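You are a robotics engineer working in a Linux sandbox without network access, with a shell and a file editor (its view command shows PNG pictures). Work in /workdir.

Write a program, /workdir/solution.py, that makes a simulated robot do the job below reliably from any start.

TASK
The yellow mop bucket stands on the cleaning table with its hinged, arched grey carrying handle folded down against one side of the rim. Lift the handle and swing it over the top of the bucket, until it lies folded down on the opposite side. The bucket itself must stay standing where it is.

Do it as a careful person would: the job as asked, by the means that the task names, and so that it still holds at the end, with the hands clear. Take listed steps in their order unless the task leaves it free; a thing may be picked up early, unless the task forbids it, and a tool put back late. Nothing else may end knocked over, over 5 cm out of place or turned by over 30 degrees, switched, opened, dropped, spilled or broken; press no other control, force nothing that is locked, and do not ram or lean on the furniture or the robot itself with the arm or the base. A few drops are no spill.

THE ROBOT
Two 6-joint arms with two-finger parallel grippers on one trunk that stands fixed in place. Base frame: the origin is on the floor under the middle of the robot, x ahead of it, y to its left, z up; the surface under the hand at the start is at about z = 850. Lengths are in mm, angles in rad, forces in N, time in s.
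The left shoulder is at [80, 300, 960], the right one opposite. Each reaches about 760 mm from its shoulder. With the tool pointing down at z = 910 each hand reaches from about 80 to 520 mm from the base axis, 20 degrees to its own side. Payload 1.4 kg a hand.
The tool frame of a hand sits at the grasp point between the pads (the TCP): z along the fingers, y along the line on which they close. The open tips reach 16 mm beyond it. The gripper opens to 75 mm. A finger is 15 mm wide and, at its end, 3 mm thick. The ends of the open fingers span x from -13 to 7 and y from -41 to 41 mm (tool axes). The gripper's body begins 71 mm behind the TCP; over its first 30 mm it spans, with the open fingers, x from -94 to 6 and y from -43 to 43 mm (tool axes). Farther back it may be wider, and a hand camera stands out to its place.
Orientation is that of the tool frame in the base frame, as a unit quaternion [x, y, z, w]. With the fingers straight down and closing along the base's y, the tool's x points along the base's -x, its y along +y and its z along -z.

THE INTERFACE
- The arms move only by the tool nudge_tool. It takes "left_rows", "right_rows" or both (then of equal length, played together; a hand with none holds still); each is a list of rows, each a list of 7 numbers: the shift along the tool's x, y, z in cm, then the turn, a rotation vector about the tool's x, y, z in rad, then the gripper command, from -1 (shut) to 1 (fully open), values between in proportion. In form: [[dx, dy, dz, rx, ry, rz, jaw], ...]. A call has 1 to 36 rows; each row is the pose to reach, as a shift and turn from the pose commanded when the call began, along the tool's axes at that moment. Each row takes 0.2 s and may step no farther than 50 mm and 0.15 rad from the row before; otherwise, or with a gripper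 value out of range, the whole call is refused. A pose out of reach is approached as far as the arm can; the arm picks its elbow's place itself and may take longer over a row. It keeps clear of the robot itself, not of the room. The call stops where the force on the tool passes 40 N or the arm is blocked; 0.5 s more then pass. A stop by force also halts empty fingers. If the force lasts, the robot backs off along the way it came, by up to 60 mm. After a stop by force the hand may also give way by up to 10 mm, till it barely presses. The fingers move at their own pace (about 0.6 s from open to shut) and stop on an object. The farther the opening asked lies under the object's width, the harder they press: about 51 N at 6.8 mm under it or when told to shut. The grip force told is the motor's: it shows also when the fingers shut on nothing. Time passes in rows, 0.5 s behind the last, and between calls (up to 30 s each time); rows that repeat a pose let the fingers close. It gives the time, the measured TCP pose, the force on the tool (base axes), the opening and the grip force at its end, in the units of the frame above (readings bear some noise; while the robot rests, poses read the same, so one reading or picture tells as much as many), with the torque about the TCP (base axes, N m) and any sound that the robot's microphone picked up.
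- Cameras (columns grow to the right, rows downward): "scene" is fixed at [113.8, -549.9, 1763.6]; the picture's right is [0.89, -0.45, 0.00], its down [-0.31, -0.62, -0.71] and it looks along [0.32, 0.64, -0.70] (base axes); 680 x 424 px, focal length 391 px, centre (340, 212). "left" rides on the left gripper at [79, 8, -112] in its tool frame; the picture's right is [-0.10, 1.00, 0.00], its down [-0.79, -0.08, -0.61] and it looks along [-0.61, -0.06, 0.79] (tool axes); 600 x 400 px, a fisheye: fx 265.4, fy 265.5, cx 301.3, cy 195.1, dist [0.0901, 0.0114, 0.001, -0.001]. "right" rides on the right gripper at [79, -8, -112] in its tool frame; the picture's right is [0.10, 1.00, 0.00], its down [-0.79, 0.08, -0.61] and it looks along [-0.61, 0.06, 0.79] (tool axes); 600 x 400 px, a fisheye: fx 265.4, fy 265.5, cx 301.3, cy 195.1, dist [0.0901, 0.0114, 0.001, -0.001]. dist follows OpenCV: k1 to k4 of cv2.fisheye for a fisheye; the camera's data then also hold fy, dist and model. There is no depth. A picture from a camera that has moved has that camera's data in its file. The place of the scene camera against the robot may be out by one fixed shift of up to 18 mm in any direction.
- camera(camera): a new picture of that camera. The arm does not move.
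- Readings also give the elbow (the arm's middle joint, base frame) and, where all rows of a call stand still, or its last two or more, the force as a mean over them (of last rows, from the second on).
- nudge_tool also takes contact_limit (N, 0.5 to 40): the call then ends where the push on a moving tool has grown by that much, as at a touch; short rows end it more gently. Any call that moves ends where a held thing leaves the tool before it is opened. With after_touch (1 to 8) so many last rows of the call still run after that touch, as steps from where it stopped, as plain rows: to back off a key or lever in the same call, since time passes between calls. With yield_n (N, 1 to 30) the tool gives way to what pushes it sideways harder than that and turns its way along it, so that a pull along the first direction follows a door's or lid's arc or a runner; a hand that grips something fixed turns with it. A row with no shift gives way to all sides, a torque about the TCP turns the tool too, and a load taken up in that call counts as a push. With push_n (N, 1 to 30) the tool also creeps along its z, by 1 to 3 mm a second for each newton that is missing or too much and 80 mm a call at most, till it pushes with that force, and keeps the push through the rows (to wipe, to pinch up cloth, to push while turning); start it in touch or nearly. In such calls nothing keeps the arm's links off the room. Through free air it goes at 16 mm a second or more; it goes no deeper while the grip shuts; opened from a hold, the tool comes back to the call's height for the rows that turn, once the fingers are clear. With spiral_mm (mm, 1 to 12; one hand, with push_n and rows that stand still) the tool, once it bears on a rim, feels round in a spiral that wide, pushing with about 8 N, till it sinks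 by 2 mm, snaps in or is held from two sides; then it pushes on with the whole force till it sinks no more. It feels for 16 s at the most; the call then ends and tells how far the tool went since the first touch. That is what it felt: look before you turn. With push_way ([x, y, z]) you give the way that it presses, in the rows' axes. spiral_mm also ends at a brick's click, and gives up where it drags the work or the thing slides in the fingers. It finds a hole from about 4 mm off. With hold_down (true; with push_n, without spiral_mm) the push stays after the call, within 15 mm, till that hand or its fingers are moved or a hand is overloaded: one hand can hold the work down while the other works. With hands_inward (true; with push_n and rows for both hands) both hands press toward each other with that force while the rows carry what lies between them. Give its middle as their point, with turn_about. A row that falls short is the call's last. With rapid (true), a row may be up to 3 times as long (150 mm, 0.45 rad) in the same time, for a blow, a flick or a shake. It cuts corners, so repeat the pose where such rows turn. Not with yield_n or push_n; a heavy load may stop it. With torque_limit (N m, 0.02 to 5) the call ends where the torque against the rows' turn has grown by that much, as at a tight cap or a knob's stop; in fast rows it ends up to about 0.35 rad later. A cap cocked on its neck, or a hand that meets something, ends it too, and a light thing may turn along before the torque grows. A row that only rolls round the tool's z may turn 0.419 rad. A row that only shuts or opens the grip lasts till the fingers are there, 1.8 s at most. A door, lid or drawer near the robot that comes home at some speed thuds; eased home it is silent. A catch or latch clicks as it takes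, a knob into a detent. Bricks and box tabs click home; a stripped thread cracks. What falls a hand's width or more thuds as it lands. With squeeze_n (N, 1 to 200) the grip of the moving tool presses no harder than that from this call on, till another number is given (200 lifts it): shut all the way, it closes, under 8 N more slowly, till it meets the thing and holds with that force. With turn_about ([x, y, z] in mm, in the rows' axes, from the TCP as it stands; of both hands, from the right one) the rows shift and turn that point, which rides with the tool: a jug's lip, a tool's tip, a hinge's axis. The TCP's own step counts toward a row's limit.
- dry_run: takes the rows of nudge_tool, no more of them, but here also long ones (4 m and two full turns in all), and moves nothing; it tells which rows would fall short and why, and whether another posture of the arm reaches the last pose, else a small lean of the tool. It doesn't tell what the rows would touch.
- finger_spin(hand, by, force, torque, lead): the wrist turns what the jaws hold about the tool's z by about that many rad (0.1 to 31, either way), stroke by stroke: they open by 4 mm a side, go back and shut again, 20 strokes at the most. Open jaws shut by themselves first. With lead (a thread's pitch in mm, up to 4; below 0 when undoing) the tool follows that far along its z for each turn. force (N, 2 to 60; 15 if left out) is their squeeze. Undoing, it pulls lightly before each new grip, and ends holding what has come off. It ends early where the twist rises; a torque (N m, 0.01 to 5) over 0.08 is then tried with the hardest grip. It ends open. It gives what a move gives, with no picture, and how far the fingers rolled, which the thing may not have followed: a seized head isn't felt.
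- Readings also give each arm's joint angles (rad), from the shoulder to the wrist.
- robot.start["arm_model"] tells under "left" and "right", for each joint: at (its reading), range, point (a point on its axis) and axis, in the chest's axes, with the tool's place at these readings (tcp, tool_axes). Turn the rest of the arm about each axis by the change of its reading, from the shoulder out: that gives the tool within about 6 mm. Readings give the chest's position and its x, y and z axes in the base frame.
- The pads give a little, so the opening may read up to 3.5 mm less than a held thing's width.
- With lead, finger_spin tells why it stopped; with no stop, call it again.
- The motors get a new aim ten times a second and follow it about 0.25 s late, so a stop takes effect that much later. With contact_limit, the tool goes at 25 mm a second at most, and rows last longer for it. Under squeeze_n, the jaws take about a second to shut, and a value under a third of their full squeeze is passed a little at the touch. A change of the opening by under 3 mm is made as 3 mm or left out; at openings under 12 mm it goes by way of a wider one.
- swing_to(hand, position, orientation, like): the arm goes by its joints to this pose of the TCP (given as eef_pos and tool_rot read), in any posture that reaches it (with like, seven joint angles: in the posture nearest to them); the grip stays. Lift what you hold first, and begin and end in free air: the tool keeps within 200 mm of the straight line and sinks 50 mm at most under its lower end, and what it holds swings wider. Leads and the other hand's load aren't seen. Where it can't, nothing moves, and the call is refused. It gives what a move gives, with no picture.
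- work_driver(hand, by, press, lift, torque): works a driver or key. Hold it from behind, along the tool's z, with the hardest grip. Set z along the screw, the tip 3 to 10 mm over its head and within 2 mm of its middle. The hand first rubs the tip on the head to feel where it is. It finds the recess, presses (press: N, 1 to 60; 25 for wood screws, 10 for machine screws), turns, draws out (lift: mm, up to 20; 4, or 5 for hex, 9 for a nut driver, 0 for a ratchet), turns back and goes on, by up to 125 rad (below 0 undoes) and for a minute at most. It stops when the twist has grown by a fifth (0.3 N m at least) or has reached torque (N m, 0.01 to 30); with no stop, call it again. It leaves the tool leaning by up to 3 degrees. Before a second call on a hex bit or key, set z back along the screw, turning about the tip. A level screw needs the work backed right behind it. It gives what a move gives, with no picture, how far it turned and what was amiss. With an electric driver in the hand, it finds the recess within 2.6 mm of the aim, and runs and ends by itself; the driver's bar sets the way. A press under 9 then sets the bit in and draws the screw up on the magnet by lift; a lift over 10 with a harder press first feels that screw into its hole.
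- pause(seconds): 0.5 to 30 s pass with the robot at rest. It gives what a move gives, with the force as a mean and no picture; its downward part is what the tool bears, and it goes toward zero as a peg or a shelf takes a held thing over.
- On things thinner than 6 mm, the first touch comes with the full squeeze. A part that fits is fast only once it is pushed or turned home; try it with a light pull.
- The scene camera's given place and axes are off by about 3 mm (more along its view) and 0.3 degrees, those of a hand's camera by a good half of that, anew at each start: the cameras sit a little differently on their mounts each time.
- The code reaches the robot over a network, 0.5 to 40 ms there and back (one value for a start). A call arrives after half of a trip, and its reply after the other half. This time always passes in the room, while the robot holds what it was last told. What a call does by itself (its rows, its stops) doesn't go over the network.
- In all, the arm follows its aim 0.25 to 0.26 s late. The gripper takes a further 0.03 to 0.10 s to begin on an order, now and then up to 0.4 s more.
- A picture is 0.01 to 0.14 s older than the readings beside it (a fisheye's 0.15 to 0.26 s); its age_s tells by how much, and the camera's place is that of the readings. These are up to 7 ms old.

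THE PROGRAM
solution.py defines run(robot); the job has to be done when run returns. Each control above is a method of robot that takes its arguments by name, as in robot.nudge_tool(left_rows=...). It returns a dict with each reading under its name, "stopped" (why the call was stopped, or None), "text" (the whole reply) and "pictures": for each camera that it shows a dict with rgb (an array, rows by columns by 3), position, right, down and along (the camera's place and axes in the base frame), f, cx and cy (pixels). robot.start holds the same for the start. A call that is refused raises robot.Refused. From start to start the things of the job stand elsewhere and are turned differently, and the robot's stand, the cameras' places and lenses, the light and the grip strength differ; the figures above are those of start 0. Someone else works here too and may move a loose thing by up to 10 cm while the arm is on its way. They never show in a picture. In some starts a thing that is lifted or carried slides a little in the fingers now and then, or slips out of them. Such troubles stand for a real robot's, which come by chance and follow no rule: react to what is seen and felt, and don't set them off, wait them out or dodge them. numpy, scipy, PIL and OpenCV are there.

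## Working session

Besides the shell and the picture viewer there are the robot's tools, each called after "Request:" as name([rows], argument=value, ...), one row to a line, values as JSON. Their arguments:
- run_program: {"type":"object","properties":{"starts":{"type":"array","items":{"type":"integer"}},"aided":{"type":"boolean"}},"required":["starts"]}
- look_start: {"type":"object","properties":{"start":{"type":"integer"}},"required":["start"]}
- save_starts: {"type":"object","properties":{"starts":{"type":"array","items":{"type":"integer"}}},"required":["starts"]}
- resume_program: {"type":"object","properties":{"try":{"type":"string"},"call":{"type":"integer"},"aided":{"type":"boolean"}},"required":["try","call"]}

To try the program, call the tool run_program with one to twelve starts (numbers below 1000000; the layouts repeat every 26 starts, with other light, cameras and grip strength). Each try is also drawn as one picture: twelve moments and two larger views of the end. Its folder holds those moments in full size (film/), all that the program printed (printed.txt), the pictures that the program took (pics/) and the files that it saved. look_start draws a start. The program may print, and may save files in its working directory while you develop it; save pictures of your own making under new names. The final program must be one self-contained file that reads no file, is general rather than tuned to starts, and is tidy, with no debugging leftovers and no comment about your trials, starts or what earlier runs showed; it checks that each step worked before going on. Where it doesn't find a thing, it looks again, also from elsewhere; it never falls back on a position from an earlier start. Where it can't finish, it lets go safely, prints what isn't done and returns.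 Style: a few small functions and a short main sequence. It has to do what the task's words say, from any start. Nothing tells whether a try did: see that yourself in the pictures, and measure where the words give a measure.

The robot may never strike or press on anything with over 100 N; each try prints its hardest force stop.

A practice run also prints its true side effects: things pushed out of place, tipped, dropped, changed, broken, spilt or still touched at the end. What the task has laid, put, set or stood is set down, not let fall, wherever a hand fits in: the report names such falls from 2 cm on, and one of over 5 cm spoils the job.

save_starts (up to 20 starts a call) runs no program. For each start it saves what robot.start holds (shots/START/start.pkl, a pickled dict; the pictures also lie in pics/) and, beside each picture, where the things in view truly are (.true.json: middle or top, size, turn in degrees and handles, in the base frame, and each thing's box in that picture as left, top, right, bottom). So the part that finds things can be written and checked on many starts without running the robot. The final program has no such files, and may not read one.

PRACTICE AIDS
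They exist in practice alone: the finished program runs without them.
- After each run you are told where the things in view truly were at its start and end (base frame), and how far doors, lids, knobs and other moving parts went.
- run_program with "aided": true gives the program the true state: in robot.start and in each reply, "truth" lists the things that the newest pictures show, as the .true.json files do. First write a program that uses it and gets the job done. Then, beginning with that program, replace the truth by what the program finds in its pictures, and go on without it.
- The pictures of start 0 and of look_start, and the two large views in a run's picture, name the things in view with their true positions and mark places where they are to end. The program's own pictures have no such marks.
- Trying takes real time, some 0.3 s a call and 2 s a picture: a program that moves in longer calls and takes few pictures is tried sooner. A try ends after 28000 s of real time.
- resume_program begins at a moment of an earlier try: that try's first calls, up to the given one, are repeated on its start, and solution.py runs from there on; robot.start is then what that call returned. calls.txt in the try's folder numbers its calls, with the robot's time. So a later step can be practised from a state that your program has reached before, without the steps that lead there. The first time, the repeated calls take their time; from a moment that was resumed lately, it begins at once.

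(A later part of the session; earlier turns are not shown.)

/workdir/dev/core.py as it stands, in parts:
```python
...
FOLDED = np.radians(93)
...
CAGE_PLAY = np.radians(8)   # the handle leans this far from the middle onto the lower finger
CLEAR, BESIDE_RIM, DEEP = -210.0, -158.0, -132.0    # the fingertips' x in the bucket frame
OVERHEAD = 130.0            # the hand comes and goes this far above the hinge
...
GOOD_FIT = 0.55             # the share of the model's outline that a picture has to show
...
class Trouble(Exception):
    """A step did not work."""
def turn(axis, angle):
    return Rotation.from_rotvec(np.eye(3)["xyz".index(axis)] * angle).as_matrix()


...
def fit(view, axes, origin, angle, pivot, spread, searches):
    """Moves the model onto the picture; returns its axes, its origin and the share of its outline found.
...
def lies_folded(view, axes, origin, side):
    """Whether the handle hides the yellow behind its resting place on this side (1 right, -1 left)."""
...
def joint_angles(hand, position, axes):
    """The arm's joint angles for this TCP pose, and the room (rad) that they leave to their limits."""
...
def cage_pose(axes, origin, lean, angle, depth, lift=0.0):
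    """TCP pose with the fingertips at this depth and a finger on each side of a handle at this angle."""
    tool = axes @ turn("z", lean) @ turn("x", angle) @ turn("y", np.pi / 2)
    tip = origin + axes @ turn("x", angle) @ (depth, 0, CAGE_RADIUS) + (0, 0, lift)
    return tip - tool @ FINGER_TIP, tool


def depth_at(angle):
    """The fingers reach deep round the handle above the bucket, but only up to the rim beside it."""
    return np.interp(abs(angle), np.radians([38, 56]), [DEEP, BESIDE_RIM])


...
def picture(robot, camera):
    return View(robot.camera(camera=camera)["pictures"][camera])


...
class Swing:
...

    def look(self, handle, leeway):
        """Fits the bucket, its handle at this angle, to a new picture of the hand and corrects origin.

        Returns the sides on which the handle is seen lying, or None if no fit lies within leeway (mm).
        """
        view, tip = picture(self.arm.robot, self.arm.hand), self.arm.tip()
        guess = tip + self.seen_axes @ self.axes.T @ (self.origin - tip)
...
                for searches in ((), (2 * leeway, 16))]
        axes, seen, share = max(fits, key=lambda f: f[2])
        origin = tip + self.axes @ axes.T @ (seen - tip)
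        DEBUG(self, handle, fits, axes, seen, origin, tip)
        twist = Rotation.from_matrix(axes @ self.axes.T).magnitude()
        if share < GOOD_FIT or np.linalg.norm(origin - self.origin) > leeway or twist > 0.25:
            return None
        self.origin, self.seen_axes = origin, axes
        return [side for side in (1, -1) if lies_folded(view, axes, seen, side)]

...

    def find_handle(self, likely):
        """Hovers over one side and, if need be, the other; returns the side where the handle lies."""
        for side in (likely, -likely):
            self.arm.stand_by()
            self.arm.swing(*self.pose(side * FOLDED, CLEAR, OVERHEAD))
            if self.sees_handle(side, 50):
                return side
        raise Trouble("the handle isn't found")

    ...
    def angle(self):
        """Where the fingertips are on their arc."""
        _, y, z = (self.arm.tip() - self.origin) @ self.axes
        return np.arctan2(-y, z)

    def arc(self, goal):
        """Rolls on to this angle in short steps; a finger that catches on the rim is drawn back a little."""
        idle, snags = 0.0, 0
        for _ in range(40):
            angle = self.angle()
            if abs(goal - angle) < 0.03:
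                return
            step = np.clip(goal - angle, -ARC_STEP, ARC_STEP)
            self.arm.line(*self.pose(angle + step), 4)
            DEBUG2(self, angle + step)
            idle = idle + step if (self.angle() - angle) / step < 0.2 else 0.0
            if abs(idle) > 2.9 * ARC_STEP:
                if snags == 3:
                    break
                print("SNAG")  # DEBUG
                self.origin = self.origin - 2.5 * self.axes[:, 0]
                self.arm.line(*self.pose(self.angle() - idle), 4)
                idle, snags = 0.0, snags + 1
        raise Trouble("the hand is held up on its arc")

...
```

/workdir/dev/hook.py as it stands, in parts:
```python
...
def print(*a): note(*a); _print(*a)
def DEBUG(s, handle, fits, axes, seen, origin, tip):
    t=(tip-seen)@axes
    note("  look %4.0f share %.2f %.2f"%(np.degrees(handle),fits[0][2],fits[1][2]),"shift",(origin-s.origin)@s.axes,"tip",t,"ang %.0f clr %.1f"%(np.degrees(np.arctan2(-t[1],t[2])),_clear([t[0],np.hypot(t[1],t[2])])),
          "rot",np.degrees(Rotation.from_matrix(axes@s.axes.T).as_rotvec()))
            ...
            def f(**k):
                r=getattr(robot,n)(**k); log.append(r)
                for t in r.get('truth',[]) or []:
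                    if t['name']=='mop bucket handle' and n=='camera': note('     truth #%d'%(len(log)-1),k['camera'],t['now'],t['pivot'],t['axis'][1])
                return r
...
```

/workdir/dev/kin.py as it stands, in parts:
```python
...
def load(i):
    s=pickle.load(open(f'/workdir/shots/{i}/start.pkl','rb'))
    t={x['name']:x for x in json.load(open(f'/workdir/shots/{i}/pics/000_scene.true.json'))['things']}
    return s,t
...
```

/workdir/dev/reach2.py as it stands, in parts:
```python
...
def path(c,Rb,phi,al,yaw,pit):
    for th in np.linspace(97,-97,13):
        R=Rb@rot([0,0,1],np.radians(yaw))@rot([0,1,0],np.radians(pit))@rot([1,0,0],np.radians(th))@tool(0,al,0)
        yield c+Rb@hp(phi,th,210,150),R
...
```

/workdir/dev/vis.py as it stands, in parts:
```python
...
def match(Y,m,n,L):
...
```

Request:
run_program(starts=[0,1,3], aided=true)

```text
start 0: the program ran to its end; ended at 45 s after 56 calls; force stops 0; side effects: none; picture: runs/009_start0/film.png
truly, at the start (base frame, mm): mop bucket handle middle [513.0, -37.0, 1091.0], turned to 93.0 degrees (shut 93.0, open -93.0); sponge middle [490.0, 450.0, 866.0]; mop bucket middle [532.0, 54.0, 995.0], turned -12.0 degrees; spray bottle middle [690.0, -200.0, 985.0], turned -90.0 degrees; water jug middle [730.0, 400.0, 922.0], turned -90.0 degrees; spray bottle trigger middle [690.0, -163.0, 1075.0], turned to -0.0 degrees (shut 0.0, open 20.0)
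truly, at the end (base frame, mm): mop bucket handle middle [513.0, -37.0, 1091.0], turned to 93.0 degrees (shut 93.0, open -93.0); sponge middle [490.0, 450.0, 866.0]
truly, parts that move: mop bucket handle turns from 93 (shut) to -93 (open) degrees: 93 at the start, 70.8 to 93 on the way, 93 at the end; spray bottle trigger turns from 0 (shut) to 20 (open) degrees: -0 at the start, -0 to -0 on the way, -0 at the end
[ 534.   45. 1096.] 1 left 0.0
The handle lies folded down on the other side.

start 1: the program ran to its end; ended at 45 s after 54 calls; force stops 0; side effects: none; picture: runs/009_start1/film.png
truly, at the start (base frame, mm): mop bucket handle middle [609.0, -62.0, 1091.0], turned to 93.0 degrees (shut 93.0, open -93.0); sponge middle [540.0, 400.0, 866.0]; mop bucket middle [571.0, 22.0, 995.0], turned 24.0 degrees; spray bottle middle [740.0, -250.0, 985.0], turned -90.0 degrees; water jug middle [780.0, 350.0, 922.0], turned -90.0 degrees; spray bottle trigger middle [740.0, -213.0, 1075.0], turned to -0.0 degrees (shut 0.0, open 20.0)
truly, at the end (base frame, mm): mop bucket handle middle [609.0, -62.0, 1091.0], turned to 93.0 degrees (shut 93.0, open -93.0); sponge middle [540.0, 400.0, 866.0]
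truly, parts that move: mop bucket handle turns from 93 (shut) to -93 (open) degrees: 93 at the start, 71.1 to 93 on the way, 93 at the end; spray bottle trigger turns from 0 (shut) to 20 (open) degrees: -0 at the start, -0 to -0 on the way, -0 at the end
[ 575.    8. 1096.] 1 right 0.0
REFUSED swing
The handle lies folded down on the other side.

start 3: the program ran to its end; ended at 45 s after 57 calls; force stops 0; side effects: none; picture: runs/009_start3/film.png
truly, at the start (base frame, mm): mop bucket handle middle [583.0, 37.0, 1091.0], turned to 93.0 degrees (shut 93.0, open -93.0); sponge middle [540.0, 450.0, 866.0]; mop bucket middle [591.0, 129.0, 995.0], turned -5.0 degrees; spray bottle middle [740.0, -200.0, 985.0], turned -90.0 degrees; water jug middle [780.0, 400.0, 922.0], turned -90.0 degrees; spray bottle trigger middle [740.0, -163.0, 1075.0], turned to -0.0 degrees (shut 0.0, open 20.0)
truly, at the end (base frame, mm): mop bucket handle middle [583.0, 37.0, 1091.0], turned to 93.0 degrees (shut 93.0, open -93.0); sponge middle [540.0, 450.0, 866.0]
truly, parts that move: mop bucket handle turns from 93 (shut) to -93 (open) degrees: 93 at the start, 68.6 to 93 on the way, 93 at the end; spray bottle trigger turns from 0 (shut) to 20 (open) degrees: -0 at the start, -0 to -0 on the way, -0 at the end
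[ 590.  128. 1096.] 1 left 0.0
The handle lies folded down on the other side.
```

```bash
cd /workdir && for i in 0 1 3; do echo == $i; grep -v '^  arc' runs/009_start$i/notes.txt | sed -n '10,200p' | cut -c1-130 | paste - - - 2>/dev/null | head -0; python3 - <<E
import re
t=None
for l in open('runs/009_start$i/notes.txt'):
    if 'truth' in l: t=l.split()[3]
    if 'look' in l: print(t,l.strip()[:120])
    if 'REF' in l or 'SNAG' in l: print(l)
E
done; tail -8 runs/009_start1/calls.txt; grep -n swing runs/009_start1/calls.txt
```

```text
== 0
93.0 look   93 share 0.77 0.77 shift [ 8.1  9.4 -4.3] tip [-217.6  -87.8  134.2] ang 33 clr 101.9 rot [-1.9  1.5  0.4]
93.0 look   93 share 0.88 0.88 shift [ 4.8 -1.  -4. ] tip [-216.3  -78.9   59. ] ang 53 clr 61.0 rot [-2.   1.8  0.7]
93.0 look   93 share 0.87 0.87 shift [-3.7  0.6  1. ] tip [-207.2  -80.3   -4.9] ang 93 clr 43.9 rot [-1.9  1.7  0.4]
93.0 look   93 share 0.87 0.87 shift [ 0.5  2.1 -0.7] tip [-180.2  -81.5   -4.7] ang 93 clr 22.6 rot [-1.7  2.2 -0.5]
93.0 look   93 share 0.74 0.73 shift [ 0.7  0.2 -2.8] tip [-159.8  -80.6   -2. ] ang 91 clr 6.5 rot [-1.2  2.8 -1.3]
93.0 look   93 share 0.74 0.73 shift [-2.8 -0.1  1.2] tip [-155.   -79.9    5.8] ang 86 clr 2.7 rot [-1.5  3.1  0.6]
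82.0 look   82 share 0.69 0.69 shift [ 0.1 -1.5  0. ] tip [-158.9  -75.5   21.3] ang 74 clr 4.4 rot [-1.4  3.2  0. ]
75.4 look   75 share 0.85 0.84 shift [ 0.6  0.9 -0. ] tip [-159.4  -74.3   31. ] ang 67 clr 6.2 rot [-1.3  3.3  1. ]
74.4 look   72 share 0.84 0.84 shift [-3.5  1.3  0.4] tip [-156.   -75.8   32. ] ang 67 clr 4.9 rot [-1.3  2.9  1.4]
71.3 look   70 share 0.78 0.78 shift [ 5.7 -3.3  0.6] tip [-164.1  -71.5   35.7] ang 63 clr 9.2 rot [-1.1  3.3  0.1]
70.9 look   69 share 0.72 0.74 shift [ 2.4 -2.5 -1. ] tip [-167.  -69.   37.] ang 62 clr 10.4 rot [-0.3  3.7  0.5]
78.4 look   76 share 0.79 0.77 shift [-3.5  1.6  0.1] tip [-161.9  -73.7   26.3] ang 70 clr 6.5 rot [-1.4  3.2  1.5]
77.7 look   75 share 0.85 0.85 shift [-1.7  0.8  2.1] tip [-162.3  -75.3   26.2] ang 71 clr 7.8 rot [-2.1  2.6  0.7]
93.0 look   75 share 0.79 0.78 shift [-2.   0.3 -1.6] tip [-165.   -77.3   30.8] ang 68 clr 12.1 rot [-1.5  2.9  1.4]
93.0 look   69 share 0.47 0.37 shift [ 0.4 -1.6  0.7] tip [-169.   -71.6   36. ] ang 63 clr 13.1 rot [-2.   2.3  1.9]
93.0 look   73 share 0.46 0.46 shift [ 0.8 -1.7  0.5] tip [-171.8  -71.4   30.4] ang 67 clr 13.6 rot [-1.9  2.4  1.8]
93.0 look   73 share 0.48 0.48 shift [ 0.  -2.2  0.6] tip [-172.7  -70.9   30.4] ang 67 clr 14.1 rot [-1.9  2.3  2.1]
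93.0 look   74 share 0.47 0.47 shift [ 0.  -2.2  0.6] tip [-173.7  -71.3   28.7] ang 68 clr 14.7 rot [-1.8  2.4  2.3]
93.0 look   74 share 0.45 0.46 shift [ 2.6 -1.1  1.1] tip [-178.7  -73.9   29. ] ang 69 clr 20.1 rot [-1.8  2.3  0.8]
93.0 look   72 share 0.55 0.55 shift [ 0.4 -2.   1.1] tip [-177.1  -71.9   31.4] ang 66 clr 18.3 rot [-1.9  2.3  2. ]
== 1
REFUSED swing

93.0 look   93 share 0.12 0.82 shift [-11.   21.4  21. ] tip [-202.4  -96.5  107.9] ang 42 clr 80.7 rot [-0.5 -5.9  3. ]
93.0 look   93 share 0.91 0.91 shift [-0.3 -1.4  1. ] tip [-209.6  -77.9   54. ] ang 55 clr 53.6 rot [-0.9 -5.4  2.6]
93.0 look   93 share 0.81 0.82 shift [ 0.2  2.4 -1.4] tip [-210.2  -81.7   -2.4] ang 92 clr 47.0 rot [-0.7 -3.8  0.8]
93.0 look   93 share 0.86 0.88 shift [-3.3  4.1  2.4] tip [-175.9  -85.1   -5.6] ang 94 clr 21.6 rot [-0.3 -4.5 -0.3]
93.0 look   93 share 0.87 0.86 shift [-0.8  0.2 -0.3] tip [-157.9  -80.6   -4.8] ang 93 clr 5.2 rot [-0.2 -4.7  0.3]
93.0 look   93 share 0.77 0.76 shift [-0.5 -2.3 -1.8] tip [-156.9  -76.5    8.8] ang 83 clr 1.9 rot [-0.7 -4.2  2.2]
84.2 look   83 share 0.84 0.84 shift [ 0.5 -1.6  1.3] tip [-158.4  -76.5   20.1] ang 75 clr 4.5 rot [-0.3 -4.6  1.6]
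75.1 look   74 share 0.90 0.90 shift [-3.8  3.3  0.9] tip [-155.   -77.5   32.8] ang 67 clr 5.5 rot [-0.4 -5.4  1.3]
71.1 look   69 share 0.82 0.85 shift [-0.2 -0.5 -1. ] tip [-158.   -74.8   39.7] ang 62 clr 8.0 rot [ 0.  -4.4  1.8]
75.2 look   71 share 0.90 0.90 shift [ 1.3 -0.9 -1.4] tip [-161.8  -73.2   35.1] ang 64 clr 8.4 rot [-0.1 -4.   1.8]
79.0 look   74 share 0.89 0.90 shift [ 0.4 -0.1  0.6] tip [-163.9  -72.6   29. ] ang 68 clr 7.9 rot [-0.1 -4.4  1.5]
78.9 look   74 share 0.84 0.82 shift [ 0.4 -0.6  0.1] tip [-165.   -72.1   28.7] ang 68 clr 8.4 rot [-0.2 -4.5  2. ]
79.4 look   73 share 0.90 0.89 shift [ 0.1 -1.4  0.5] tip [-166.5  -71.7   30.4] ang 67 clr 9.7 rot [-0.2 -4.3  1.4]
93.0 look   71 share 0.49 0.49 shift [-0.4 -2.2  0.4] tip [-168.3  -70.4   33.5] ang 65 clr 11.2 rot [-0.2 -4.8  2. ]
93.0 look   70 share 0.53 0.53 shift [-1.1 -1.1 -0.2] tip [-167.8  -72.    34.9] ang 64 clr 12.1 rot [-0.2 -5.   2. ]
93.0 look   72 share 0.55 0.55 shift [-0.5 -1.4 -1.3] tip [-170.1  -71.2   33.8] ang 65 clr 13.0 rot [-0.3 -4.8  2.3]
93.0 look   70 share 0.55 0.55 shift [-0.1 -1.8 -0.5] tip [-172.2  -71.3   35.5] ang 64 clr 15.2 rot [-0.2 -5.   2.2]
== 3
93.0 look   93 share 0.79 0.79 shift [0.  2.7 2.3] tip [-210.6  -81.1  128. ] ang 32 clr 91.0 rot [1.9 0.6 2.4]
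93.0 look   93 share 0.92 0.92 shift [ 3.6 -3.8 -1.8] tip [-214.9  -77.2   57.8] ang 53 clr 58.7 rot [1.7 0.6 2.9]
93.0 look   93 share 0.95 0.95 shift [-3.1  2.3 -0.1] tip [-207.8  -81.8   -4.8] ang 93 clr 45.0 rot [2.  0.6 2.2]
93.0 look   93 share 0.90 0.90 shift [ 1.6 -0.5  0.3] tip [-180.8  -79.3   -6. ] ang 94 clr 21.9 rot [2.2 0.9 2.2]
93.0 look   93 share 0.84 0.84 shift [-0.4  0.4 -0.9] tip [-157.4  -80.7   -4.2] ang 93 clr 4.9 rot [2.3 1.2 2.4]
89.5 look   91 share 0.77 0.77 shift [-1.1 -0.   0.5] tip [-157.   -79.7    9.5] ang 83 clr 4.3 rot [2.2 1.  3.2]
82.6 look   84 share 0.76 0.76 shift [0.7 2.4 1.6] tip [-158.6  -80.3   17.9] ang 77 clr 6.8 rot [1.5 0.2 1.9]
72.3 look   75 share 0.79 0.80 shift [-3.2  3.5 -1.7] tip [-154.6  -77.6   33.1] ang 67 clr 5.4 rot [1.7 1.  2.5]
68.6 look   69 share 0.81 0.81 shift [-1.2  0.2  0.5] tip [-155.6  -75.    37.4] ang 64 clr 5.7 rot [1.9 1.  2.7]
72.8 look   73 share 0.87 0.87 shift [-0.8 -1.2 -0.8] tip [-160.7  -71.6   31.1] ang 67 clr 5.5 rot [2.  1.  2.3]
72.7 look   72 share 0.90 0.90 shift [ 0.3 -0.9  0.7] tip [-163.8  -71.4   31.3] ang 66 clr 7.8 rot [1.9 0.9 2.2]
72.9 look   72 share 0.84 0.84 shift [ 0.  -0.4 -0.2] tip [-164.9  -72.1   31.8] ang 66 clr 9.0 rot [1.9 0.9 2.3]
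74.0 look   73 share 0.89 0.89 shift [ 3.2 -1.7 -0.2] tip [-169.1  -71.6   31.5] ang 66 clr 11.9 rot [2.3 1.5 2.2]
74.0 look   72 share 0.94 0.94 shift [ 1.  -0.6  0.1] tip [-170.   -71.1   31.3] ang 66 clr 12.3 rot [2.3 1.6 2.3]
93.0 look   72 share 0.45 0.48 shift [ 0.2 -0.7  0.6] tip [-169.8  -72.8   32.4] ang 66 clr 13.4 rot [2.2 1.3 2.8]
93.0 look   72 share 0.49 0.49 shift [-0.4 -0.8  0.1] tip [-170.3  -72.3   32.7] ang 66 clr 13.5 rot [2.2 1.3 2.7]
93.0 look   70 share 0.54 0.54 shift [-0.3 -0.7  0.5] tip [-171.9  -72.8   34.7] ang 64 clr 15.6 rot [2.1 1.3 2.4]
93.0 look   71 share 0.55 0.55 shift [-1.1 -0.7 -0.2] tip [-171.7  -74.1   34.5] ang 65 clr 16.1 rot [2.2 1.3 2.5]
46 38.1 s nudge_tool
47 38.2 s camera
48 39.0 s nudge_tool
49 39.1 s camera
50 40.4 s nudge_tool
51 42.3 s nudge_tool
52 43.5 s swing_to
53 44.9 s swing_to
2:2 3.1 s swing_to
4:4 6.2 s swing_to
6:6 8.2 s swing_to
52:52 43.5 s swing_to
53:53 44.9 s swing_to
```

```bash
cd /workdir/dev && python3 - <<'E'
s=open('core.py').read()
a=s.index("    def look(self"); b=s.index("    def find_handle(")
s=s[:a]+'''    def look(self, handles, leeway=16):
        """Fits the bucket, with its handle near one of these angles, to a new picture; corrects origin.

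        Returns the sides on which the handle is seen lying, or None if no fit lies within leeway (mm).
        """
        view, tip = picture(self.arm.robot, self.arm.hand), self.arm.tip()
        guess = tip + self.seen_axes @ self.axes.T @ (self.origin - tip)
        spread = (0.002 * leeway,) * 3 + (0.3 * leeway,) * 3 + (0.05 if self.carrying else 0.002,)
        fits = [fit(view, self.seen_axes, guess, handle, tip, spread, searches)
                for handle in handles for searches in ((), (2 * leeway, 16))]
        axes, seen, share = max(fits, key=lambda f: f[2])
        origin = tip + self.axes @ axes.T @ (seen - tip)
        DEBUG(self, handles[0], fits, axes, seen, origin, tip)
        twist = Rotation.from_matrix(axes @ self.axes.T).magnitude()
        if share < GOOD_FIT or np.linalg.norm(origin - self.origin) > leeway or twist > 0.25:
            return None
        self.origin, self.seen_axes = origin, axes
        return [side for side in (1, -1) if lies_folded(view, axes, seen, side)]

    def sees_handle(self, side, leeway=16):
        """Whether the handle lies folded on this side; the bucket has to be where it is expected."""
        sides = self.look((side * FOLDED, -side * FOLDED), leeway)
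        if sides is None:
            raise Trouble("the bucket isn't where it was seen")
        return side in sides

'''+s[b:]
s=s.replace('''            angle = self.angle()
            sides = self.look(np.clip(angle + np.sign(angle) * CAGE_PLAY, -FOLDED, FOLDED), 16)
            if sides and np.sign(angle) in sides and 0.6 < abs(angle) < 1.18:
''','''            over, steep = np.sign(station), abs(self.angle())
            sides = self.look((over * min(steep + CAGE_PLAY, FOLDED), over * FOLDED))
            if sides and over in sides and 0.6 < steep < 1.18:
''')
open('core.py','w').write(s)
h=open('hook.py').read()
h=h.replace('''share %.2f %.2f"%(np.degrees(handle),fits[0][2],fits[1][2])''','''share %s"%(np.degrees(handle),' '.join('%.2f'%f[2] for f in fits))''')
open('hook.py','w').write(h)
E
cat core.py hook.py > ../solution.py
```

```text
(no output)
```

Request:
run_program(starts=[26,27,28,29,30,31,32,33,34,35,36,37])

```text
start 26: the program ran to its end; ended at 77 s after 90 calls; force stops 0; side effects: none; picture: runs/010_start26/film.png
truly, at the start (base frame, mm): mop bucket handle middle [513.0, -37.0, 1091.0], turned to 93.0 degrees (shut 93.0, open -93.0); sponge middle [490.0, 450.0, 866.0]; mop bucket middle [532.0, 54.0, 995.0], turned -12.0 degrees; spray bottle middle [690.0, -200.0, 985.0], turned -90.0 degrees; water jug middle [730.0, 400.0, 922.0], turned -90.0 degrees; spray bottle trigger middle [690.0, -163.0, 1075.0], turned to -0.0 degrees (shut 0.0, open 20.0)
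truly, at the end (base frame, mm): mop bucket handle middle [551.0, 145.0, 1091.0], turned to -93.0 degrees (shut 93.0, open -93.0); sponge middle [490.0, 450.0, 866.0]
truly, parts that move: mop bucket handle turns from 93 (shut) to -93 (open) degrees: 93 at the start, -93 to 93 on the way, -93 at the end; spray bottle trigger turns from 0 (shut) to 20 (open) degrees: -0 at the start, -0 to -0 on the way, -0 at the end
[ 534.   30. 1096.] 1 left 0.0
The handle lies folded down on the other side.

start 27: the program ran to its end; ended at 82 s after 93 calls; force stops 0; side effects: none; picture: runs/010_start27/film.png
truly, at the start (base frame, mm): mop bucket handle middle [609.0, -62.0, 1091.0], turned to 93.0 degrees (shut 93.0, open -93.0); sponge middle [540.0, 400.0, 866.0]; mop bucket middle [571.0, 22.0, 995.0], turned 24.0 degrees; spray bottle middle [740.0, -250.0, 985.0], turned -90.0 degrees; water jug middle [780.0, 350.0, 922.0], turned -90.0 degrees; spray bottle trigger middle [740.0, -213.0, 1075.0], turned to -0.0 degrees (shut 0.0, open 20.0)
truly, at the end (base frame, mm): mop bucket handle middle [533.0, 106.0, 1091.0], turned to -93.0 degrees (shut 93.0, open -93.0); sponge middle [540.0, 400.0, 866.0]
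truly, parts that move: mop bucket handle turns from 93 (shut) to -93 (open) degrees: 93 at the start, -93 to 93 on the way, -93 at the end; spray bottle trigger turns from 0 (shut) to 20 (open) degrees: -0 at the start, -0 to -0 on the way, -0 at the end
[ 576.   16. 1096.] 1 right 0.0
REFUSED swing
The handle lies folded down on the other side.

start 28: the program ran to its end; ended at 73 s after 86 calls; force stops 0; side effects: none; picture: runs/010_start28/film.png
truly, at the start (base frame, mm): mop bucket handle middle [556.0, 20.0, 1091.0], turned to 93.0 degrees (shut 93.0, open -93.0); sponge middle [490.0, 500.0, 866.0]; mop bucket middle [570.0, 112.0, 995.0], turned -9.0 degrees; spray bottle middle [690.0, -150.0, 985.0], turned -90.0 degrees; water jug middle [730.0, 450.0, 922.0], turned -90.0 degrees; spray bottle trigger middle [690.0, -113.0, 1075.0], turned to -0.0 degrees (shut 0.0, open 20.0)
truly, at the end (base frame, mm): mop bucket handle middle [584.0, 204.0, 1091.0], turned to -93.0 degrees (shut 93.0, open -93.0); sponge middle [490.0, 500.0, 866.0]
truly, parts that move: mop bucket handle turns from 93 (shut) to -93 (open) degrees: 93 at the start, -93 to 93 on the way, -93 at the end; spray bottle trigger turns from 0 (shut) to 20 (open) degrees: -0 at the start, -0 to -0 on the way, -0 at the end
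[ 569.  113. 1096.] 1 left 0.0
The handle lies folded down on the other side.

start 29: the program ran to its end; ended at 79 s after 91 calls; force stops 0; side effects: none; picture: runs/010_start29/film.png
truly, at the start (base frame, mm): mop bucket handle middle [583.0, 37.0, 1091.0], turned to 93.0 degrees (shut 93.0, open -93.0); sponge middle [540.0, 450.0, 866.0]; mop bucket middle [591.0, 129.0, 995.0], turned -5.0 degrees; spray bottle middle [740.0, -200.0, 985.0], turned -90.0 degrees; water jug middle [780.0, 400.0, 922.0], turned -90.0 degrees; spray bottle trigger middle [740.0, -163.0, 1075.0], turned to -0.0 degrees (shut 0.0, open 20.0)
truly, at the end (base frame, mm): mop bucket handle middle [598.0, 221.0, 1091.0], turned to -93.0 degrees (shut 93.0, open -93.0); sponge middle [540.0, 450.0, 866.0]
truly, parts that move: mop bucket handle turns from 93 (shut) to -93 (open) degrees: 93 at the start, -93 to 93 on the way, -93 at the end; spray bottle trigger turns from 0 (shut) to 20 (open) degrees: -0 at the start, -0 to -0 on the way, -0 at the end
[ 576.  125. 1096.] 1 left 0.0
The handle lies folded down on the other side.

start 30: the program ran to its end; ended at 78 s after 88 calls; force stops 0; side effects: none; picture: runs/010_start30/film.png
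truly, at the start (base frame, mm): mop bucket handle middle [541.0, -14.0, 1091.0], turned to 93.0 degrees (shut 93.0, open -93.0); sponge middle [490.0, 450.0, 866.0]; mop bucket middle [519.0, 76.0, 995.0], turned 14.0 degrees; spray bottle middle [690.0, -200.0, 985.0], turned -90.0 degrees; water jug middle [730.0, 400.0, 922.0], turned -90.0 degrees; spray bottle trigger middle [690.0, -163.0, 1075.0], turned to -0.0 degrees (shut 0.0, open 20.0)
truly, at the end (base frame, mm): mop bucket handle middle [497.0, 166.0, 1091.0], turned to -93.0 degrees (shut 93.0, open -93.0); sponge middle [490.0, 450.0, 866.0]
truly, parts that move: mop bucket handle turns from 93 (shut) to -93 (open) degrees: 93 at the start, -93 to 93 on the way, -93 at the end; spray bottle trigger turns from 0 (shut) to 20 (open) degrees: -0 at the start, -0 to -0 on the way, -0 at the end
[ 503.   54. 1096.] 1 right 0.0
REFUSED swing
The handle lies folded down on the other side.

start 31: the program ran to its end; ended at 75 s after 83 calls; force stops 0; side effects: none; picture: runs/010_start31/film.png
truly, at the start (base frame, mm): mop bucket handle middle [520.0, -58.0, 1091.0], turned to 93.0 degrees (shut 93.0, open -93.0); sponge middle [490.0, 450.0, 866.0]; mop bucket middle [505.0, 34.0, 995.0], turned 9.0 degrees; spray bottle middle [690.0, -200.0, 985.0], turned -90.0 degrees; water jug middle [730.0, 400.0, 922.0], turned -90.0 degrees; spray bottle trigger middle [690.0, -163.0, 1075.0], turned to -0.0 degrees (shut 0.0, open 20.0)
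truly, at the end (base frame, mm): mop bucket handle middle [491.0, 126.0, 1091.0], turned to -93.0 degrees (shut 93.0, open -93.0); sponge middle [490.0, 450.0, 866.0]
truly, parts that move: mop bucket handle turns from 93 (shut) to -93 (open) degrees: 93 at the start, -93 to 93 on the way, -93 at the end; spray bottle trigger turns from 0 (shut) to 20 (open) degrees: -0 at the start, -0 to -0 on the way, -0 at the end
[ 503.   19. 1096.] 1 right 0.0
REFUSED swing
The handle lies folded down on the other side.

start 32: the program ran to its end; ended at 76 s after 87 calls; force stops 0; side effects: none; picture: runs/010_start32/film.png
truly, at the start (base frame, mm): mop bucket handle middle [538.0, 42.0, 1091.0], turned to 93.0 degrees (shut 93.0, open -93.0); sponge middle [490.0, 450.0, 866.0]; mop bucket middle [529.0, 134.0, 995.0], turned 6.0 degrees; spray bottle middle [690.0, -200.0, 985.0], turned -90.0 degrees; spray bottle trigger middle [690.0, -163.0, 1075.0], turned to -0.0 degrees (shut 0.0, open 20.0); water jug middle [730.0, 400.0, 922.0], turned -90.0 degrees
truly, at the end (base frame, mm): mop bucket handle middle [520.0, 226.0, 1091.0], turned to -93.0 degrees (shut 93.0, open -93.0); sponge middle [490.0, 450.0, 866.0]
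truly, parts that move: mop bucket handle turns from 93 (shut) to -93 (open) degrees: 93 at the start, -93 to 93 on the way, -93 at the end; spray bottle trigger turns from 0 (shut) to 20 (open) degrees: -0 at the start, -0 to -0 on the way, -0 at the end
[ 521.  130. 1096.] 1 right 8.0
The handle lies folded down on the other side.

start 33: the program ran to its end; ended at 73 s after 85 calls; force stops 0; side effects: none; picture: runs/010_start33/film.png
truly, at the start (base frame, mm): mop bucket handle middle [545.0, 50.0, 1091.0], turned to 93.0 degrees (shut 93.0, open -93.0); sponge middle [490.0, 500.0, 866.0]; mop bucket middle [526.0, 141.0, 995.0], turned 12.0 degrees; spray bottle middle [690.0, -150.0, 985.0], turned -90.0 degrees; spray bottle trigger middle [690.0, -113.0, 1075.0], turned to -0.0 degrees (shut 0.0, open 20.0)
truly, at the end (base frame, mm): mop bucket handle middle [507.0, 232.0, 1091.0], turned to -93.0 degrees (shut 93.0, open -93.0); sponge middle [490.0, 500.0, 866.0]
truly, parts that move: mop bucket handle turns from 93 (shut) to -93 (open) degrees: 93 at the start, -93 to 93 on the way, -93 at the end; spray bottle trigger turns from 0 (shut) to 20 (open) degrees: -0 at the start, -0 to -0 on the way, -0 at the end
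[ 520.  146. 1096.] 1 right 4.0
The handle lies folded down on the other side.

start 34: the program ran to its end; ended at 78 s after 87 calls; force stops 0; side effects: none; picture: runs/010_start34/film.png
truly, at the start (base frame, mm): mop bucket handle middle [614.0, -54.0, 1091.0], turned to 93.0 degrees (shut 93.0, open -93.0); sponge middle [540.0, 400.0, 866.0]; spray bottle middle [740.0, -250.0, 985.0], turned -90.0 degrees; mop bucket middle [615.0, 39.0, 995.0], turned -1.0 degrees; water jug middle [780.0, 350.0, 922.0], turned -90.0 degrees; spray bottle trigger middle [740.0, -213.0, 1075.0], turned to -0.0 degrees (shut 0.0, open 20.0)
truly, at the end (base frame, mm): mop bucket handle middle [616.0, 132.0, 1091.0], turned to -93.0 degrees (shut 93.0, open -93.0); sponge middle [540.0, 400.0, 866.0]
truly, parts that move: mop bucket handle turns from 93 (shut) to -93 (open) degrees: 93 at the start, -93 to 93 on the way, -93 at the end; spray bottle trigger turns from 0 (shut) to 20 (open) degrees: -0 at the start, -0 to -0 on the way, -0 at the end
[ 606.   35. 1096.] 1 left 0.0
The handle lies folded down on the other side.

start 35: the program ran to its end; ended at 77 s after 87 calls; force stops 0; side effects: none; picture: runs/010_start35/film.png
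truly, at the start (base frame, mm): mop bucket handle middle [581.0, -46.0, 1091.0], turned to 93.0 degrees (shut 93.0, open -93.0); sponge middle [540.0, 450.0, 866.0]; mop bucket middle [584.0, 47.0, 995.0], turned -2.0 degrees; spray bottle middle [740.0, -200.0, 985.0], turned -90.0 degrees; water jug middle [780.0, 400.0, 922.0], turned -90.0 degrees; spray bottle trigger middle [740.0, -163.0, 1075.0], turned to -0.0 degrees (shut 0.0, open 20.0)
truly, at the end (base frame, mm): mop bucket handle middle [587.0, 140.0, 1091.0], turned to -93.0 degrees (shut 93.0, open -93.0); sponge middle [540.0, 450.0, 866.0]
truly, parts that move: mop bucket handle turns from 93 (shut) to -93 (open) degrees: 93 at the start, -93 to 93 on the way, -93 at the end; spray bottle trigger turns from 0 (shut) to 20 (open) degrees: -0 at the start, -0 to -0 on the way, -0 at the end
[ 586.   62. 1096.] 1 left 0.0
The handle lies folded down on the other side.

start 36: the program ran to its end; ended at 80 s after 90 calls; force stops 0; side effects: none; picture: runs/010_start36/film.png
truly, at the start (base frame, mm): mop bucket handle middle [600.0, -75.0, 1091.0], turned to 93.0 degrees (shut 93.0, open -93.0); sponge middle [490.0, 350.0, 866.0]; spray bottle middle [690.0, -300.0, 985.0], turned -90.0 degrees; water jug middle [730.0, 300.0, 922.0], turned -90.0 degrees; spray bottle trigger middle [690.0, -263.0, 1075.0], turned to -0.0 degrees (shut 0.0, open 20.0); mop bucket middle [579.0, 15.0, 995.0], turned 13.0 degrees
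truly, at the end (base frame, mm): mop bucket handle middle [558.0, 106.0, 1091.0], turned to -93.0 degrees (shut 93.0, open -93.0); sponge middle [490.0, 350.0, 866.0]
truly, parts that move: mop bucket handle turns from 93 (shut) to -93 (open) degrees: 93 at the start, -93 to 93 on the way, -93 at the end; spray bottle trigger turns from 0 (shut) to 20 (open) degrees: -0 at the start, -0 to -0 on the way, -0 at the end
[ 571.   13. 1096.] 1 right 0.0
REFUSED swing
The handle lies folded down on the other side.

start 37: the program ran to its end; ended at 77 s after 90 calls; force stops 0; side effects: none; picture: runs/010_start37/film.png
truly, at the start (base frame, mm): mop bucket handle middle [617.0, -38.0, 1091.0], turned to 93.0 degrees (shut 93.0, open -93.0); sponge middle [540.0, 450.0, 866.0]; spray bottle middle [740.0, -200.0, 985.0], turned -90.0 degrees; mop bucket middle [632.0, 53.0, 995.0], turned -10.0 degrees; water jug middle [780.0, 400.0, 922.0], turned -90.0 degrees; spray bottle trigger middle [740.0, -163.0, 1075.0], turned to -0.0 degrees (shut 0.0, open 20.0)
truly, at the end (base frame, mm): mop bucket handle middle [647.0, 144.0, 1091.0], turned to -93.0 degrees (shut 93.0, open -93.0); sponge middle [540.0, 450.0, 866.0]
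truly, parts that move: mop bucket handle turns from 93 (shut) to -93 (open) degrees: 93 at the start, -93 to 93 on the way, -93 at the end; spray bottle trigger turns from 0 (shut) to 20 (open) degrees: -0 at the start, -0 to -0 on the way, -0 at the end
[ 621.   53. 1096.] 1 left 0.0
The handle lies folded down on the other side.
```

```bash
cd /workdir && cat > dev/stats.py <<'E'
import sys,re,glob,numpy as np
np.set_printoptions(precision=1,suppress=True,linewidth=200)
allc=[]
for f in sys.argv[1:]:
    L=[];ev=[];lag=[]
    for l in open(f+'/notes.txt'):
        m=re.match(r'\s+look\s+(\S+) share (.*) shift \[(.*?)\] tip \[(.*?)\] ang (\S+) clr (\S+) rot \[(.*?)\]',l)
        if m: L.append((max(map(float,m[2].split())),np.linalg.norm(list(map(float,m[3].split()))),float(m[5]),float(m[6]),np.linalg.norm(list(map(float,m[7].split()))),float(m[4].split()[0])))
        elif l.startswith('  arc'): lag.append(list(map(float,re.search(r'\[(.*)\]',l)[1].split())))
        elif l[0] not in ' [' and 'lies folded' not in l: ev.append((len(L),l.strip()))
    L=np.array(L); c=L[(abs(L[:,2])>54)&(L[:,5]>-172),3]; allc+=list(c)
    print(f[5:],'minshare %.2f'%L[:,0].min(),'first shift %.0f later %.0f'%(L[0,1],L[1:,1].max()),'rot %.1f'%L[:,4].max(),'lag',abs(np.array(lag)).max(0),'clr',c,ev)
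print(np.mean(allc),np.std(allc),min(allc),max(allc))
E
python3 dev/stats.py runs/010_start*; cat runs/010_start27/calls.txt | head -12
```

```text
010_start26 minshare 0.71 first shift 23 later 7 rot 5.4 lag [2.  2.7 5.6] clr [5.5 3.3 4.2 7.2 7.4 6.6 5.  3.7 4.6 2.5 5.5] []
010_start27 minshare 0.69 first shift 25 later 6 rot 6.1 lag [3.  2.3 5.8] clr [5.9 4.1 5.3 4.4 5.7 5.8 4.3 3.8 4.9 3.  5.3] [(0, 'REFUSED swing')]
010_start28 minshare 0.79 first shift 19 later 3 rot 4.5 lag [1.9 1.6 6.4] clr [6.3 5.1 5.7 5.1 6.6 4.  4.7 4.5 5.1 4.9 4.2] []
010_start29 minshare 0.74 first shift 17 later 8 rot 7.9 lag [2.5 2.4 6.5] clr [7.5 2.5 5.6 7.5 4.9 5.5 5.1 4.8 5.1 9.2 3.5] []
010_start30 minshare 0.76 first shift 37 later 4 rot 5.1 lag [1.5 2.5 4.5] clr [4.4 5.8 6.3 5.3 5.8 4.2 3.2 3.2 4.6 5.3 5.7] [(0, 'REFUSED swing')]
010_start31 minshare 0.73 first shift 12 later 5 rot 3.8 lag [1.3 2.  4.9] clr [6.7 5.2 5.9 5.7 6.2 4.1 5.9 4.4 5.  4.3 4.4] [(0, 'REFUSED swing')]
010_start32 minshare 0.73 first shift 21 later 8 rot 3.8 lag [2.2 2.5 5. ] clr [7.1 4.2 5.  5.3 3.7 4.3 4.7 3.9 4.3 6.8] []
010_start33 minshare 0.69 first shift 27 later 6 rot 6.1 lag [2.2 1.9 6.5] clr [4.4 4.7 5.7 5.7 6.5 3.5 5.6 4.5 4.7 5.5 5.6] []
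010_start34 minshare 0.74 first shift 20 later 5 rot 6.1 lag [1.5 2.4 7.8] clr [6.  4.1 5.5 7.6 6.2 5.1 5.3 6.7 3.9 4.7 4.7] []
010_start35 minshare 0.81 first shift 14 later 6 rot 4.1 lag [2.  2.2 8.7] clr [4.5 4.6 5.7 7.3 6.1 4.7 4.1 5.  6.6 3.9 5.7] []
010_start36 minshare 0.48 first shift 11 later 6 rot 6.6 lag [1.8 1.9 8.1] clr [6.7 2.4 6.3 6.  2.5 5.9 5.9 3.6 2.7 4.4] [(0, 'REFUSED swing')]
010_start37 minshare 0.72 first shift 8 later 4 rot 3.9 lag [ 2.   3.  10.4] clr [4.5 3.6 6.3 5.4 5.5 2.7 4.5 4.2 3.2 3.4 4.8] []
5.04 1.2124736317513496 2.4 9.2
1 1.8 s nudge_tool
2 3.1 s swing_to
3 4.8 s nudge_tool
4 6.1 s swing_to
5 6.1 s camera
6 8.1 s swing_to
7 12.8 s nudge_tool
8 12.8 s camera
9 14.6 s nudge_tool
10 15.3 s nudge_tool
11 16.0 s nudge_tool
12 16.7 s nudge_tool
```

View /workdir/runs/010_start27/film.png

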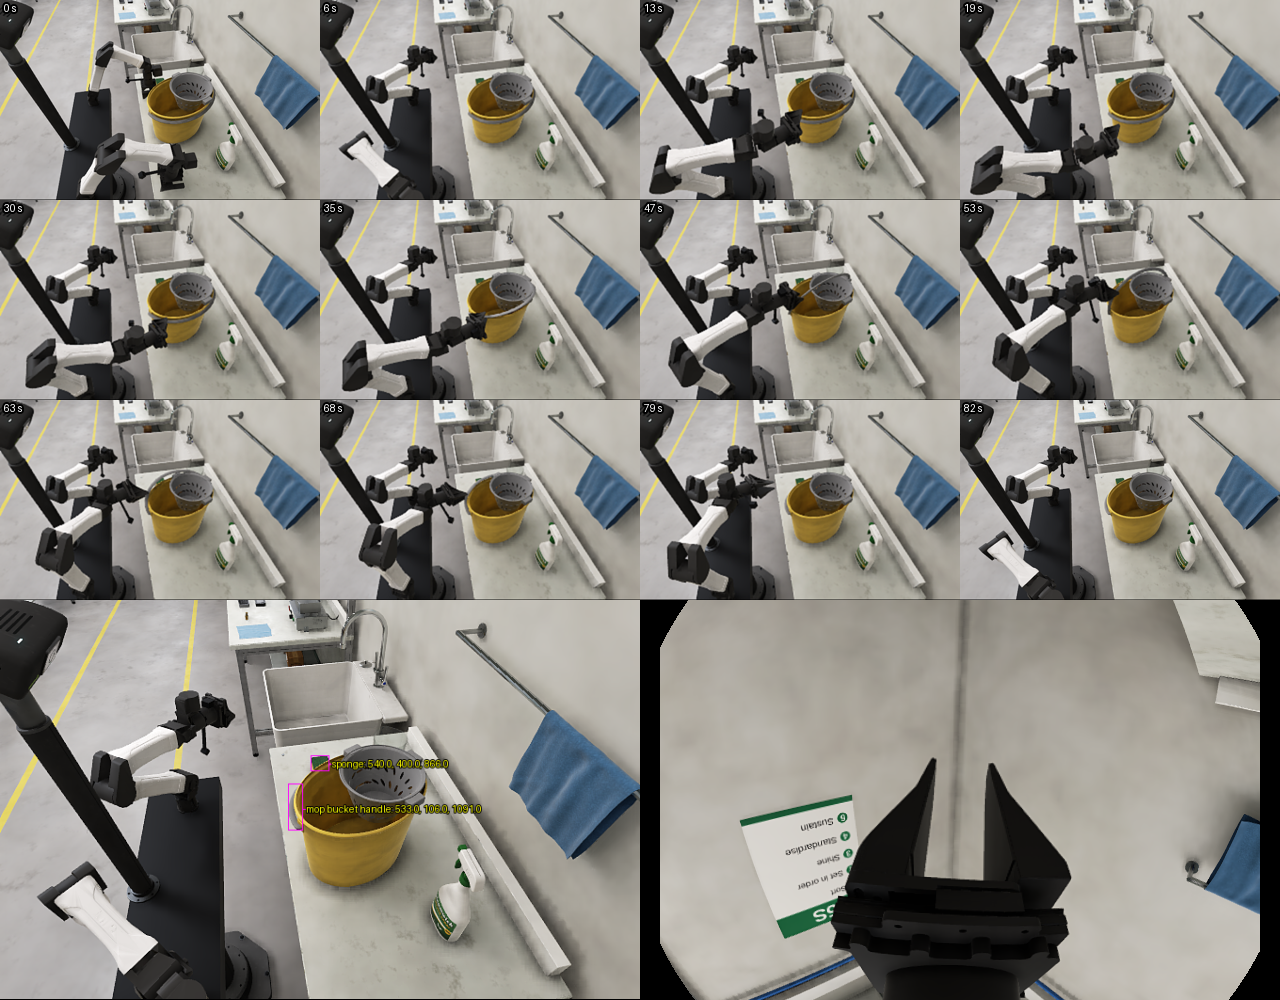

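```bash
cd /workdir/dev && cat > shiftreach.py <<'E'
import kin
from core import *
import core
rng=np.random.default_rng(0)
def best(axes,origin,leans):
    stations = [(angle, depth_at(angle)) for angle in np.linspace(-FOLDED, FOLDED, 13)]
    stations += [(angle, CLEAR, lift) for angle in (-FOLDED, FOLDED) for lift in (0, OVERHEAD)]
    room=lambda hand,lean:min(joint_angles(hand, *cage_pose(axes, origin, lean, *s))[1] for s in stations)
    o=[(room(h,np.radians(l)),h,l) for h in('left','right') for l in leans]
    return max(o,key=lambda x:min(x[0],.3)-.5*abs(np.radians(x[2])))
bad=0;n=0
for i in range(26):
    s,t=kin.load(i); h=t['mop bucket handle']; yaw=np.arctan2(h['axis'][1],h['axis'][0]); out=[]
    for a in np.radians(np.arange(0,360,45)):
        o=np.array(h['pivot'])+100*np.array([np.cos(a),np.sin(a),0]); r=best(turn('z',yaw),o,range(-20,21,4)); out.append('%5.2f%s%+03d'%(r[0],r[1][0],r[2])); n+=1; bad+=r[0]<0
    print(i,h['pivot'][:2],round(np.degrees(yaw)),' '.join(out))
print(bad,n)
E
python3 shiftreach.py; cd ..; python3 - <<'E'
import sys; sys.path.insert(0,'dev')
import kin,numpy as np
s,t=kin.load(0); c=s['pictures']['scene']
for px in[(265,167),(275,232),(330,340),(370,415),(595,345),(400,140)]:
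    d=np.array(c['along'])+np.array(c['right'])*(px[0]-c['cx'])/c['f']+np.array(c['down'])*(px[1]-c['cy'])/c['f']; p=np.array(c['position']); print(px,(p+d*(850-p[2])/d[2]).round())
E
```

```text
0 [532.0, 54.0] -12  0.38l+00  0.30l+00  0.20l+00  0.17l-08 -0.02l+04  0.15l+00  0.28l+00  0.37l+00
1 [571.0, 22.0] 24  0.43r+00  0.43r+00  0.43r+00  0.27r+00  0.18r+00  0.20r+00  0.34r+00  0.43r+00
2 [570.0, 112.0] -9  0.43l+00  0.40l+00  0.27l+00  0.17l+00  0.15l-12  0.17l+00  0.26l+00  0.40l+00
3 [591.0, 129.0] -5  0.43l+00  0.41l+00  0.27l+00  0.17l+00  0.14l-12  0.18l+00  0.29l+00  0.43l+00
4 [519.0, 76.0] 14  0.43r+00  0.43r+00  0.30r+00  0.29r+08  0.20r+08  0.17r+04  0.19r+00  0.33r+00
5 [505.0, 34.0] 9  0.41r+00  0.35r+00  0.34r+08  0.25r+12  0.16r+12  0.06r+04  0.17r+00  0.25r+00
6 [529.0, 134.0] 6  0.28l+00  0.20l+00  0.18l-04  0.16r+20  0.34r+20  0.24r+12  0.28r+04  0.35r+00
7 [526.0, 141.0] 12  0.42r+00  0.20l+00  0.24r+20  0.34r+12  0.29r+12  0.20r+04  0.26r+00  0.43r+00
8 [615.0, 39.0] -1  0.43l+00  0.43l+00  0.25l+00  0.33r+12  0.29r+12  0.31l-08  0.32r+00  0.38l+00
9 [584.0, 47.0] -2  0.43l+00  0.36l+00  0.20l+00  0.17l+00  0.27r+16  0.26l-08  0.27r+00  0.41l+00
10 [579.0, 15.0] 13  0.43r+00  0.43r+00  0.43r+00  0.28r+00  0.18r+00  0.17r+00  0.25r+00  0.43r+00
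11 [632.0, 53.0] -10  0.43l+00  0.43l+00  0.36l+00  0.20l+00  0.18l+00  0.29l+00  0.43l+00  0.43l+00
12 [588.0, -60.0] 8  0.43r+00  0.43r+00  0.39r+00  0.23r+00  0.17r+00  0.17r+00  0.25r+00  0.41r+00
13 [559.0, 99.0] -9  0.42l+00  0.35l+00  0.23l+00  0.17l+00  0.19r+20  0.17l+00  0.26l+00  0.38l+00
14 [555.0, 44.0] -4  0.43l+00  0.29l+00  0.18l+00  0.30r+20  0.14l-08  0.22l-08  0.31l-04  0.40l+00
15 [532.0, 30.0] -12  0.39l+00  0.29l+00  0.18l+00  0.17l-12  0.04l+00  0.20l-04  0.31l+00  0.41l+00
16 [526.0, 142.0] -5  0.30l+00  0.27l+00  0.20l+00  0.02l+00 -0.21r+12  0.23r+20  0.19l+00  0.26l+00
17 [528.0, 43.0] 20  0.43r+00  0.43r+00  0.43r+00  0.26r+00  0.17r+00  0.16r+00  0.21r+00  0.37r+00
18 [487.0, 89.0] 2  0.31r+04  0.17l+00  0.16l-16  0.25r+20  0.18r+20  0.15r+16  0.19r+08  0.29r+04
19 [500.0, 144.0] 18  0.43r+00  0.39r+04  0.29r+08  0.33r+08  0.25r+08  0.16r+00  0.21r+00  0.38r+00
20 [618.0, 22.0] 6  0.43r+00  0.43l+00  0.28l+00  0.31r+04  0.24r+04  0.20r+00  0.30r+00  0.43r+00
21 [579.0, 136.0] -16  0.43l+00  0.35l+00  0.20l+00  0.18l+00  0.17l+00  0.17l+00  0.28l+00  0.43l+00
22 [524.0, 59.0] 16  0.43r+00  0.43r+00  0.35r+00  0.27r+04  0.18r+04  0.16r+00  0.19r+00  0.33r+00
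23 [533.0, 135.0] -3  0.30l+00  0.26l+00  0.19l+00  0.10l-04  0.21r+20  0.27r+20  0.21l+00  0.28l+00
24 [502.0, 4.0] -3  0.36l+00  0.22l+00  0.14l+00  0.20r+20  0.17l-20  0.22l-16  0.31l-12  0.33l-04
25 [593.0, 71.0] 4  0.43l+00  0.36l+00  0.20l+00  0.28r+08  0.30r+12  0.23r+04  0.30r+00  0.34l+00
2 208
(265, 167) [390. 629. 850.]
(275, 232) [308. 296. 850.]
(330, 340) [ 305. -114.  850.]
(370, 415) [ 307. -312.  850.]
(595, 345) [ 886. -422.  850.]
(400, 140) [945. 551. 850.]
```

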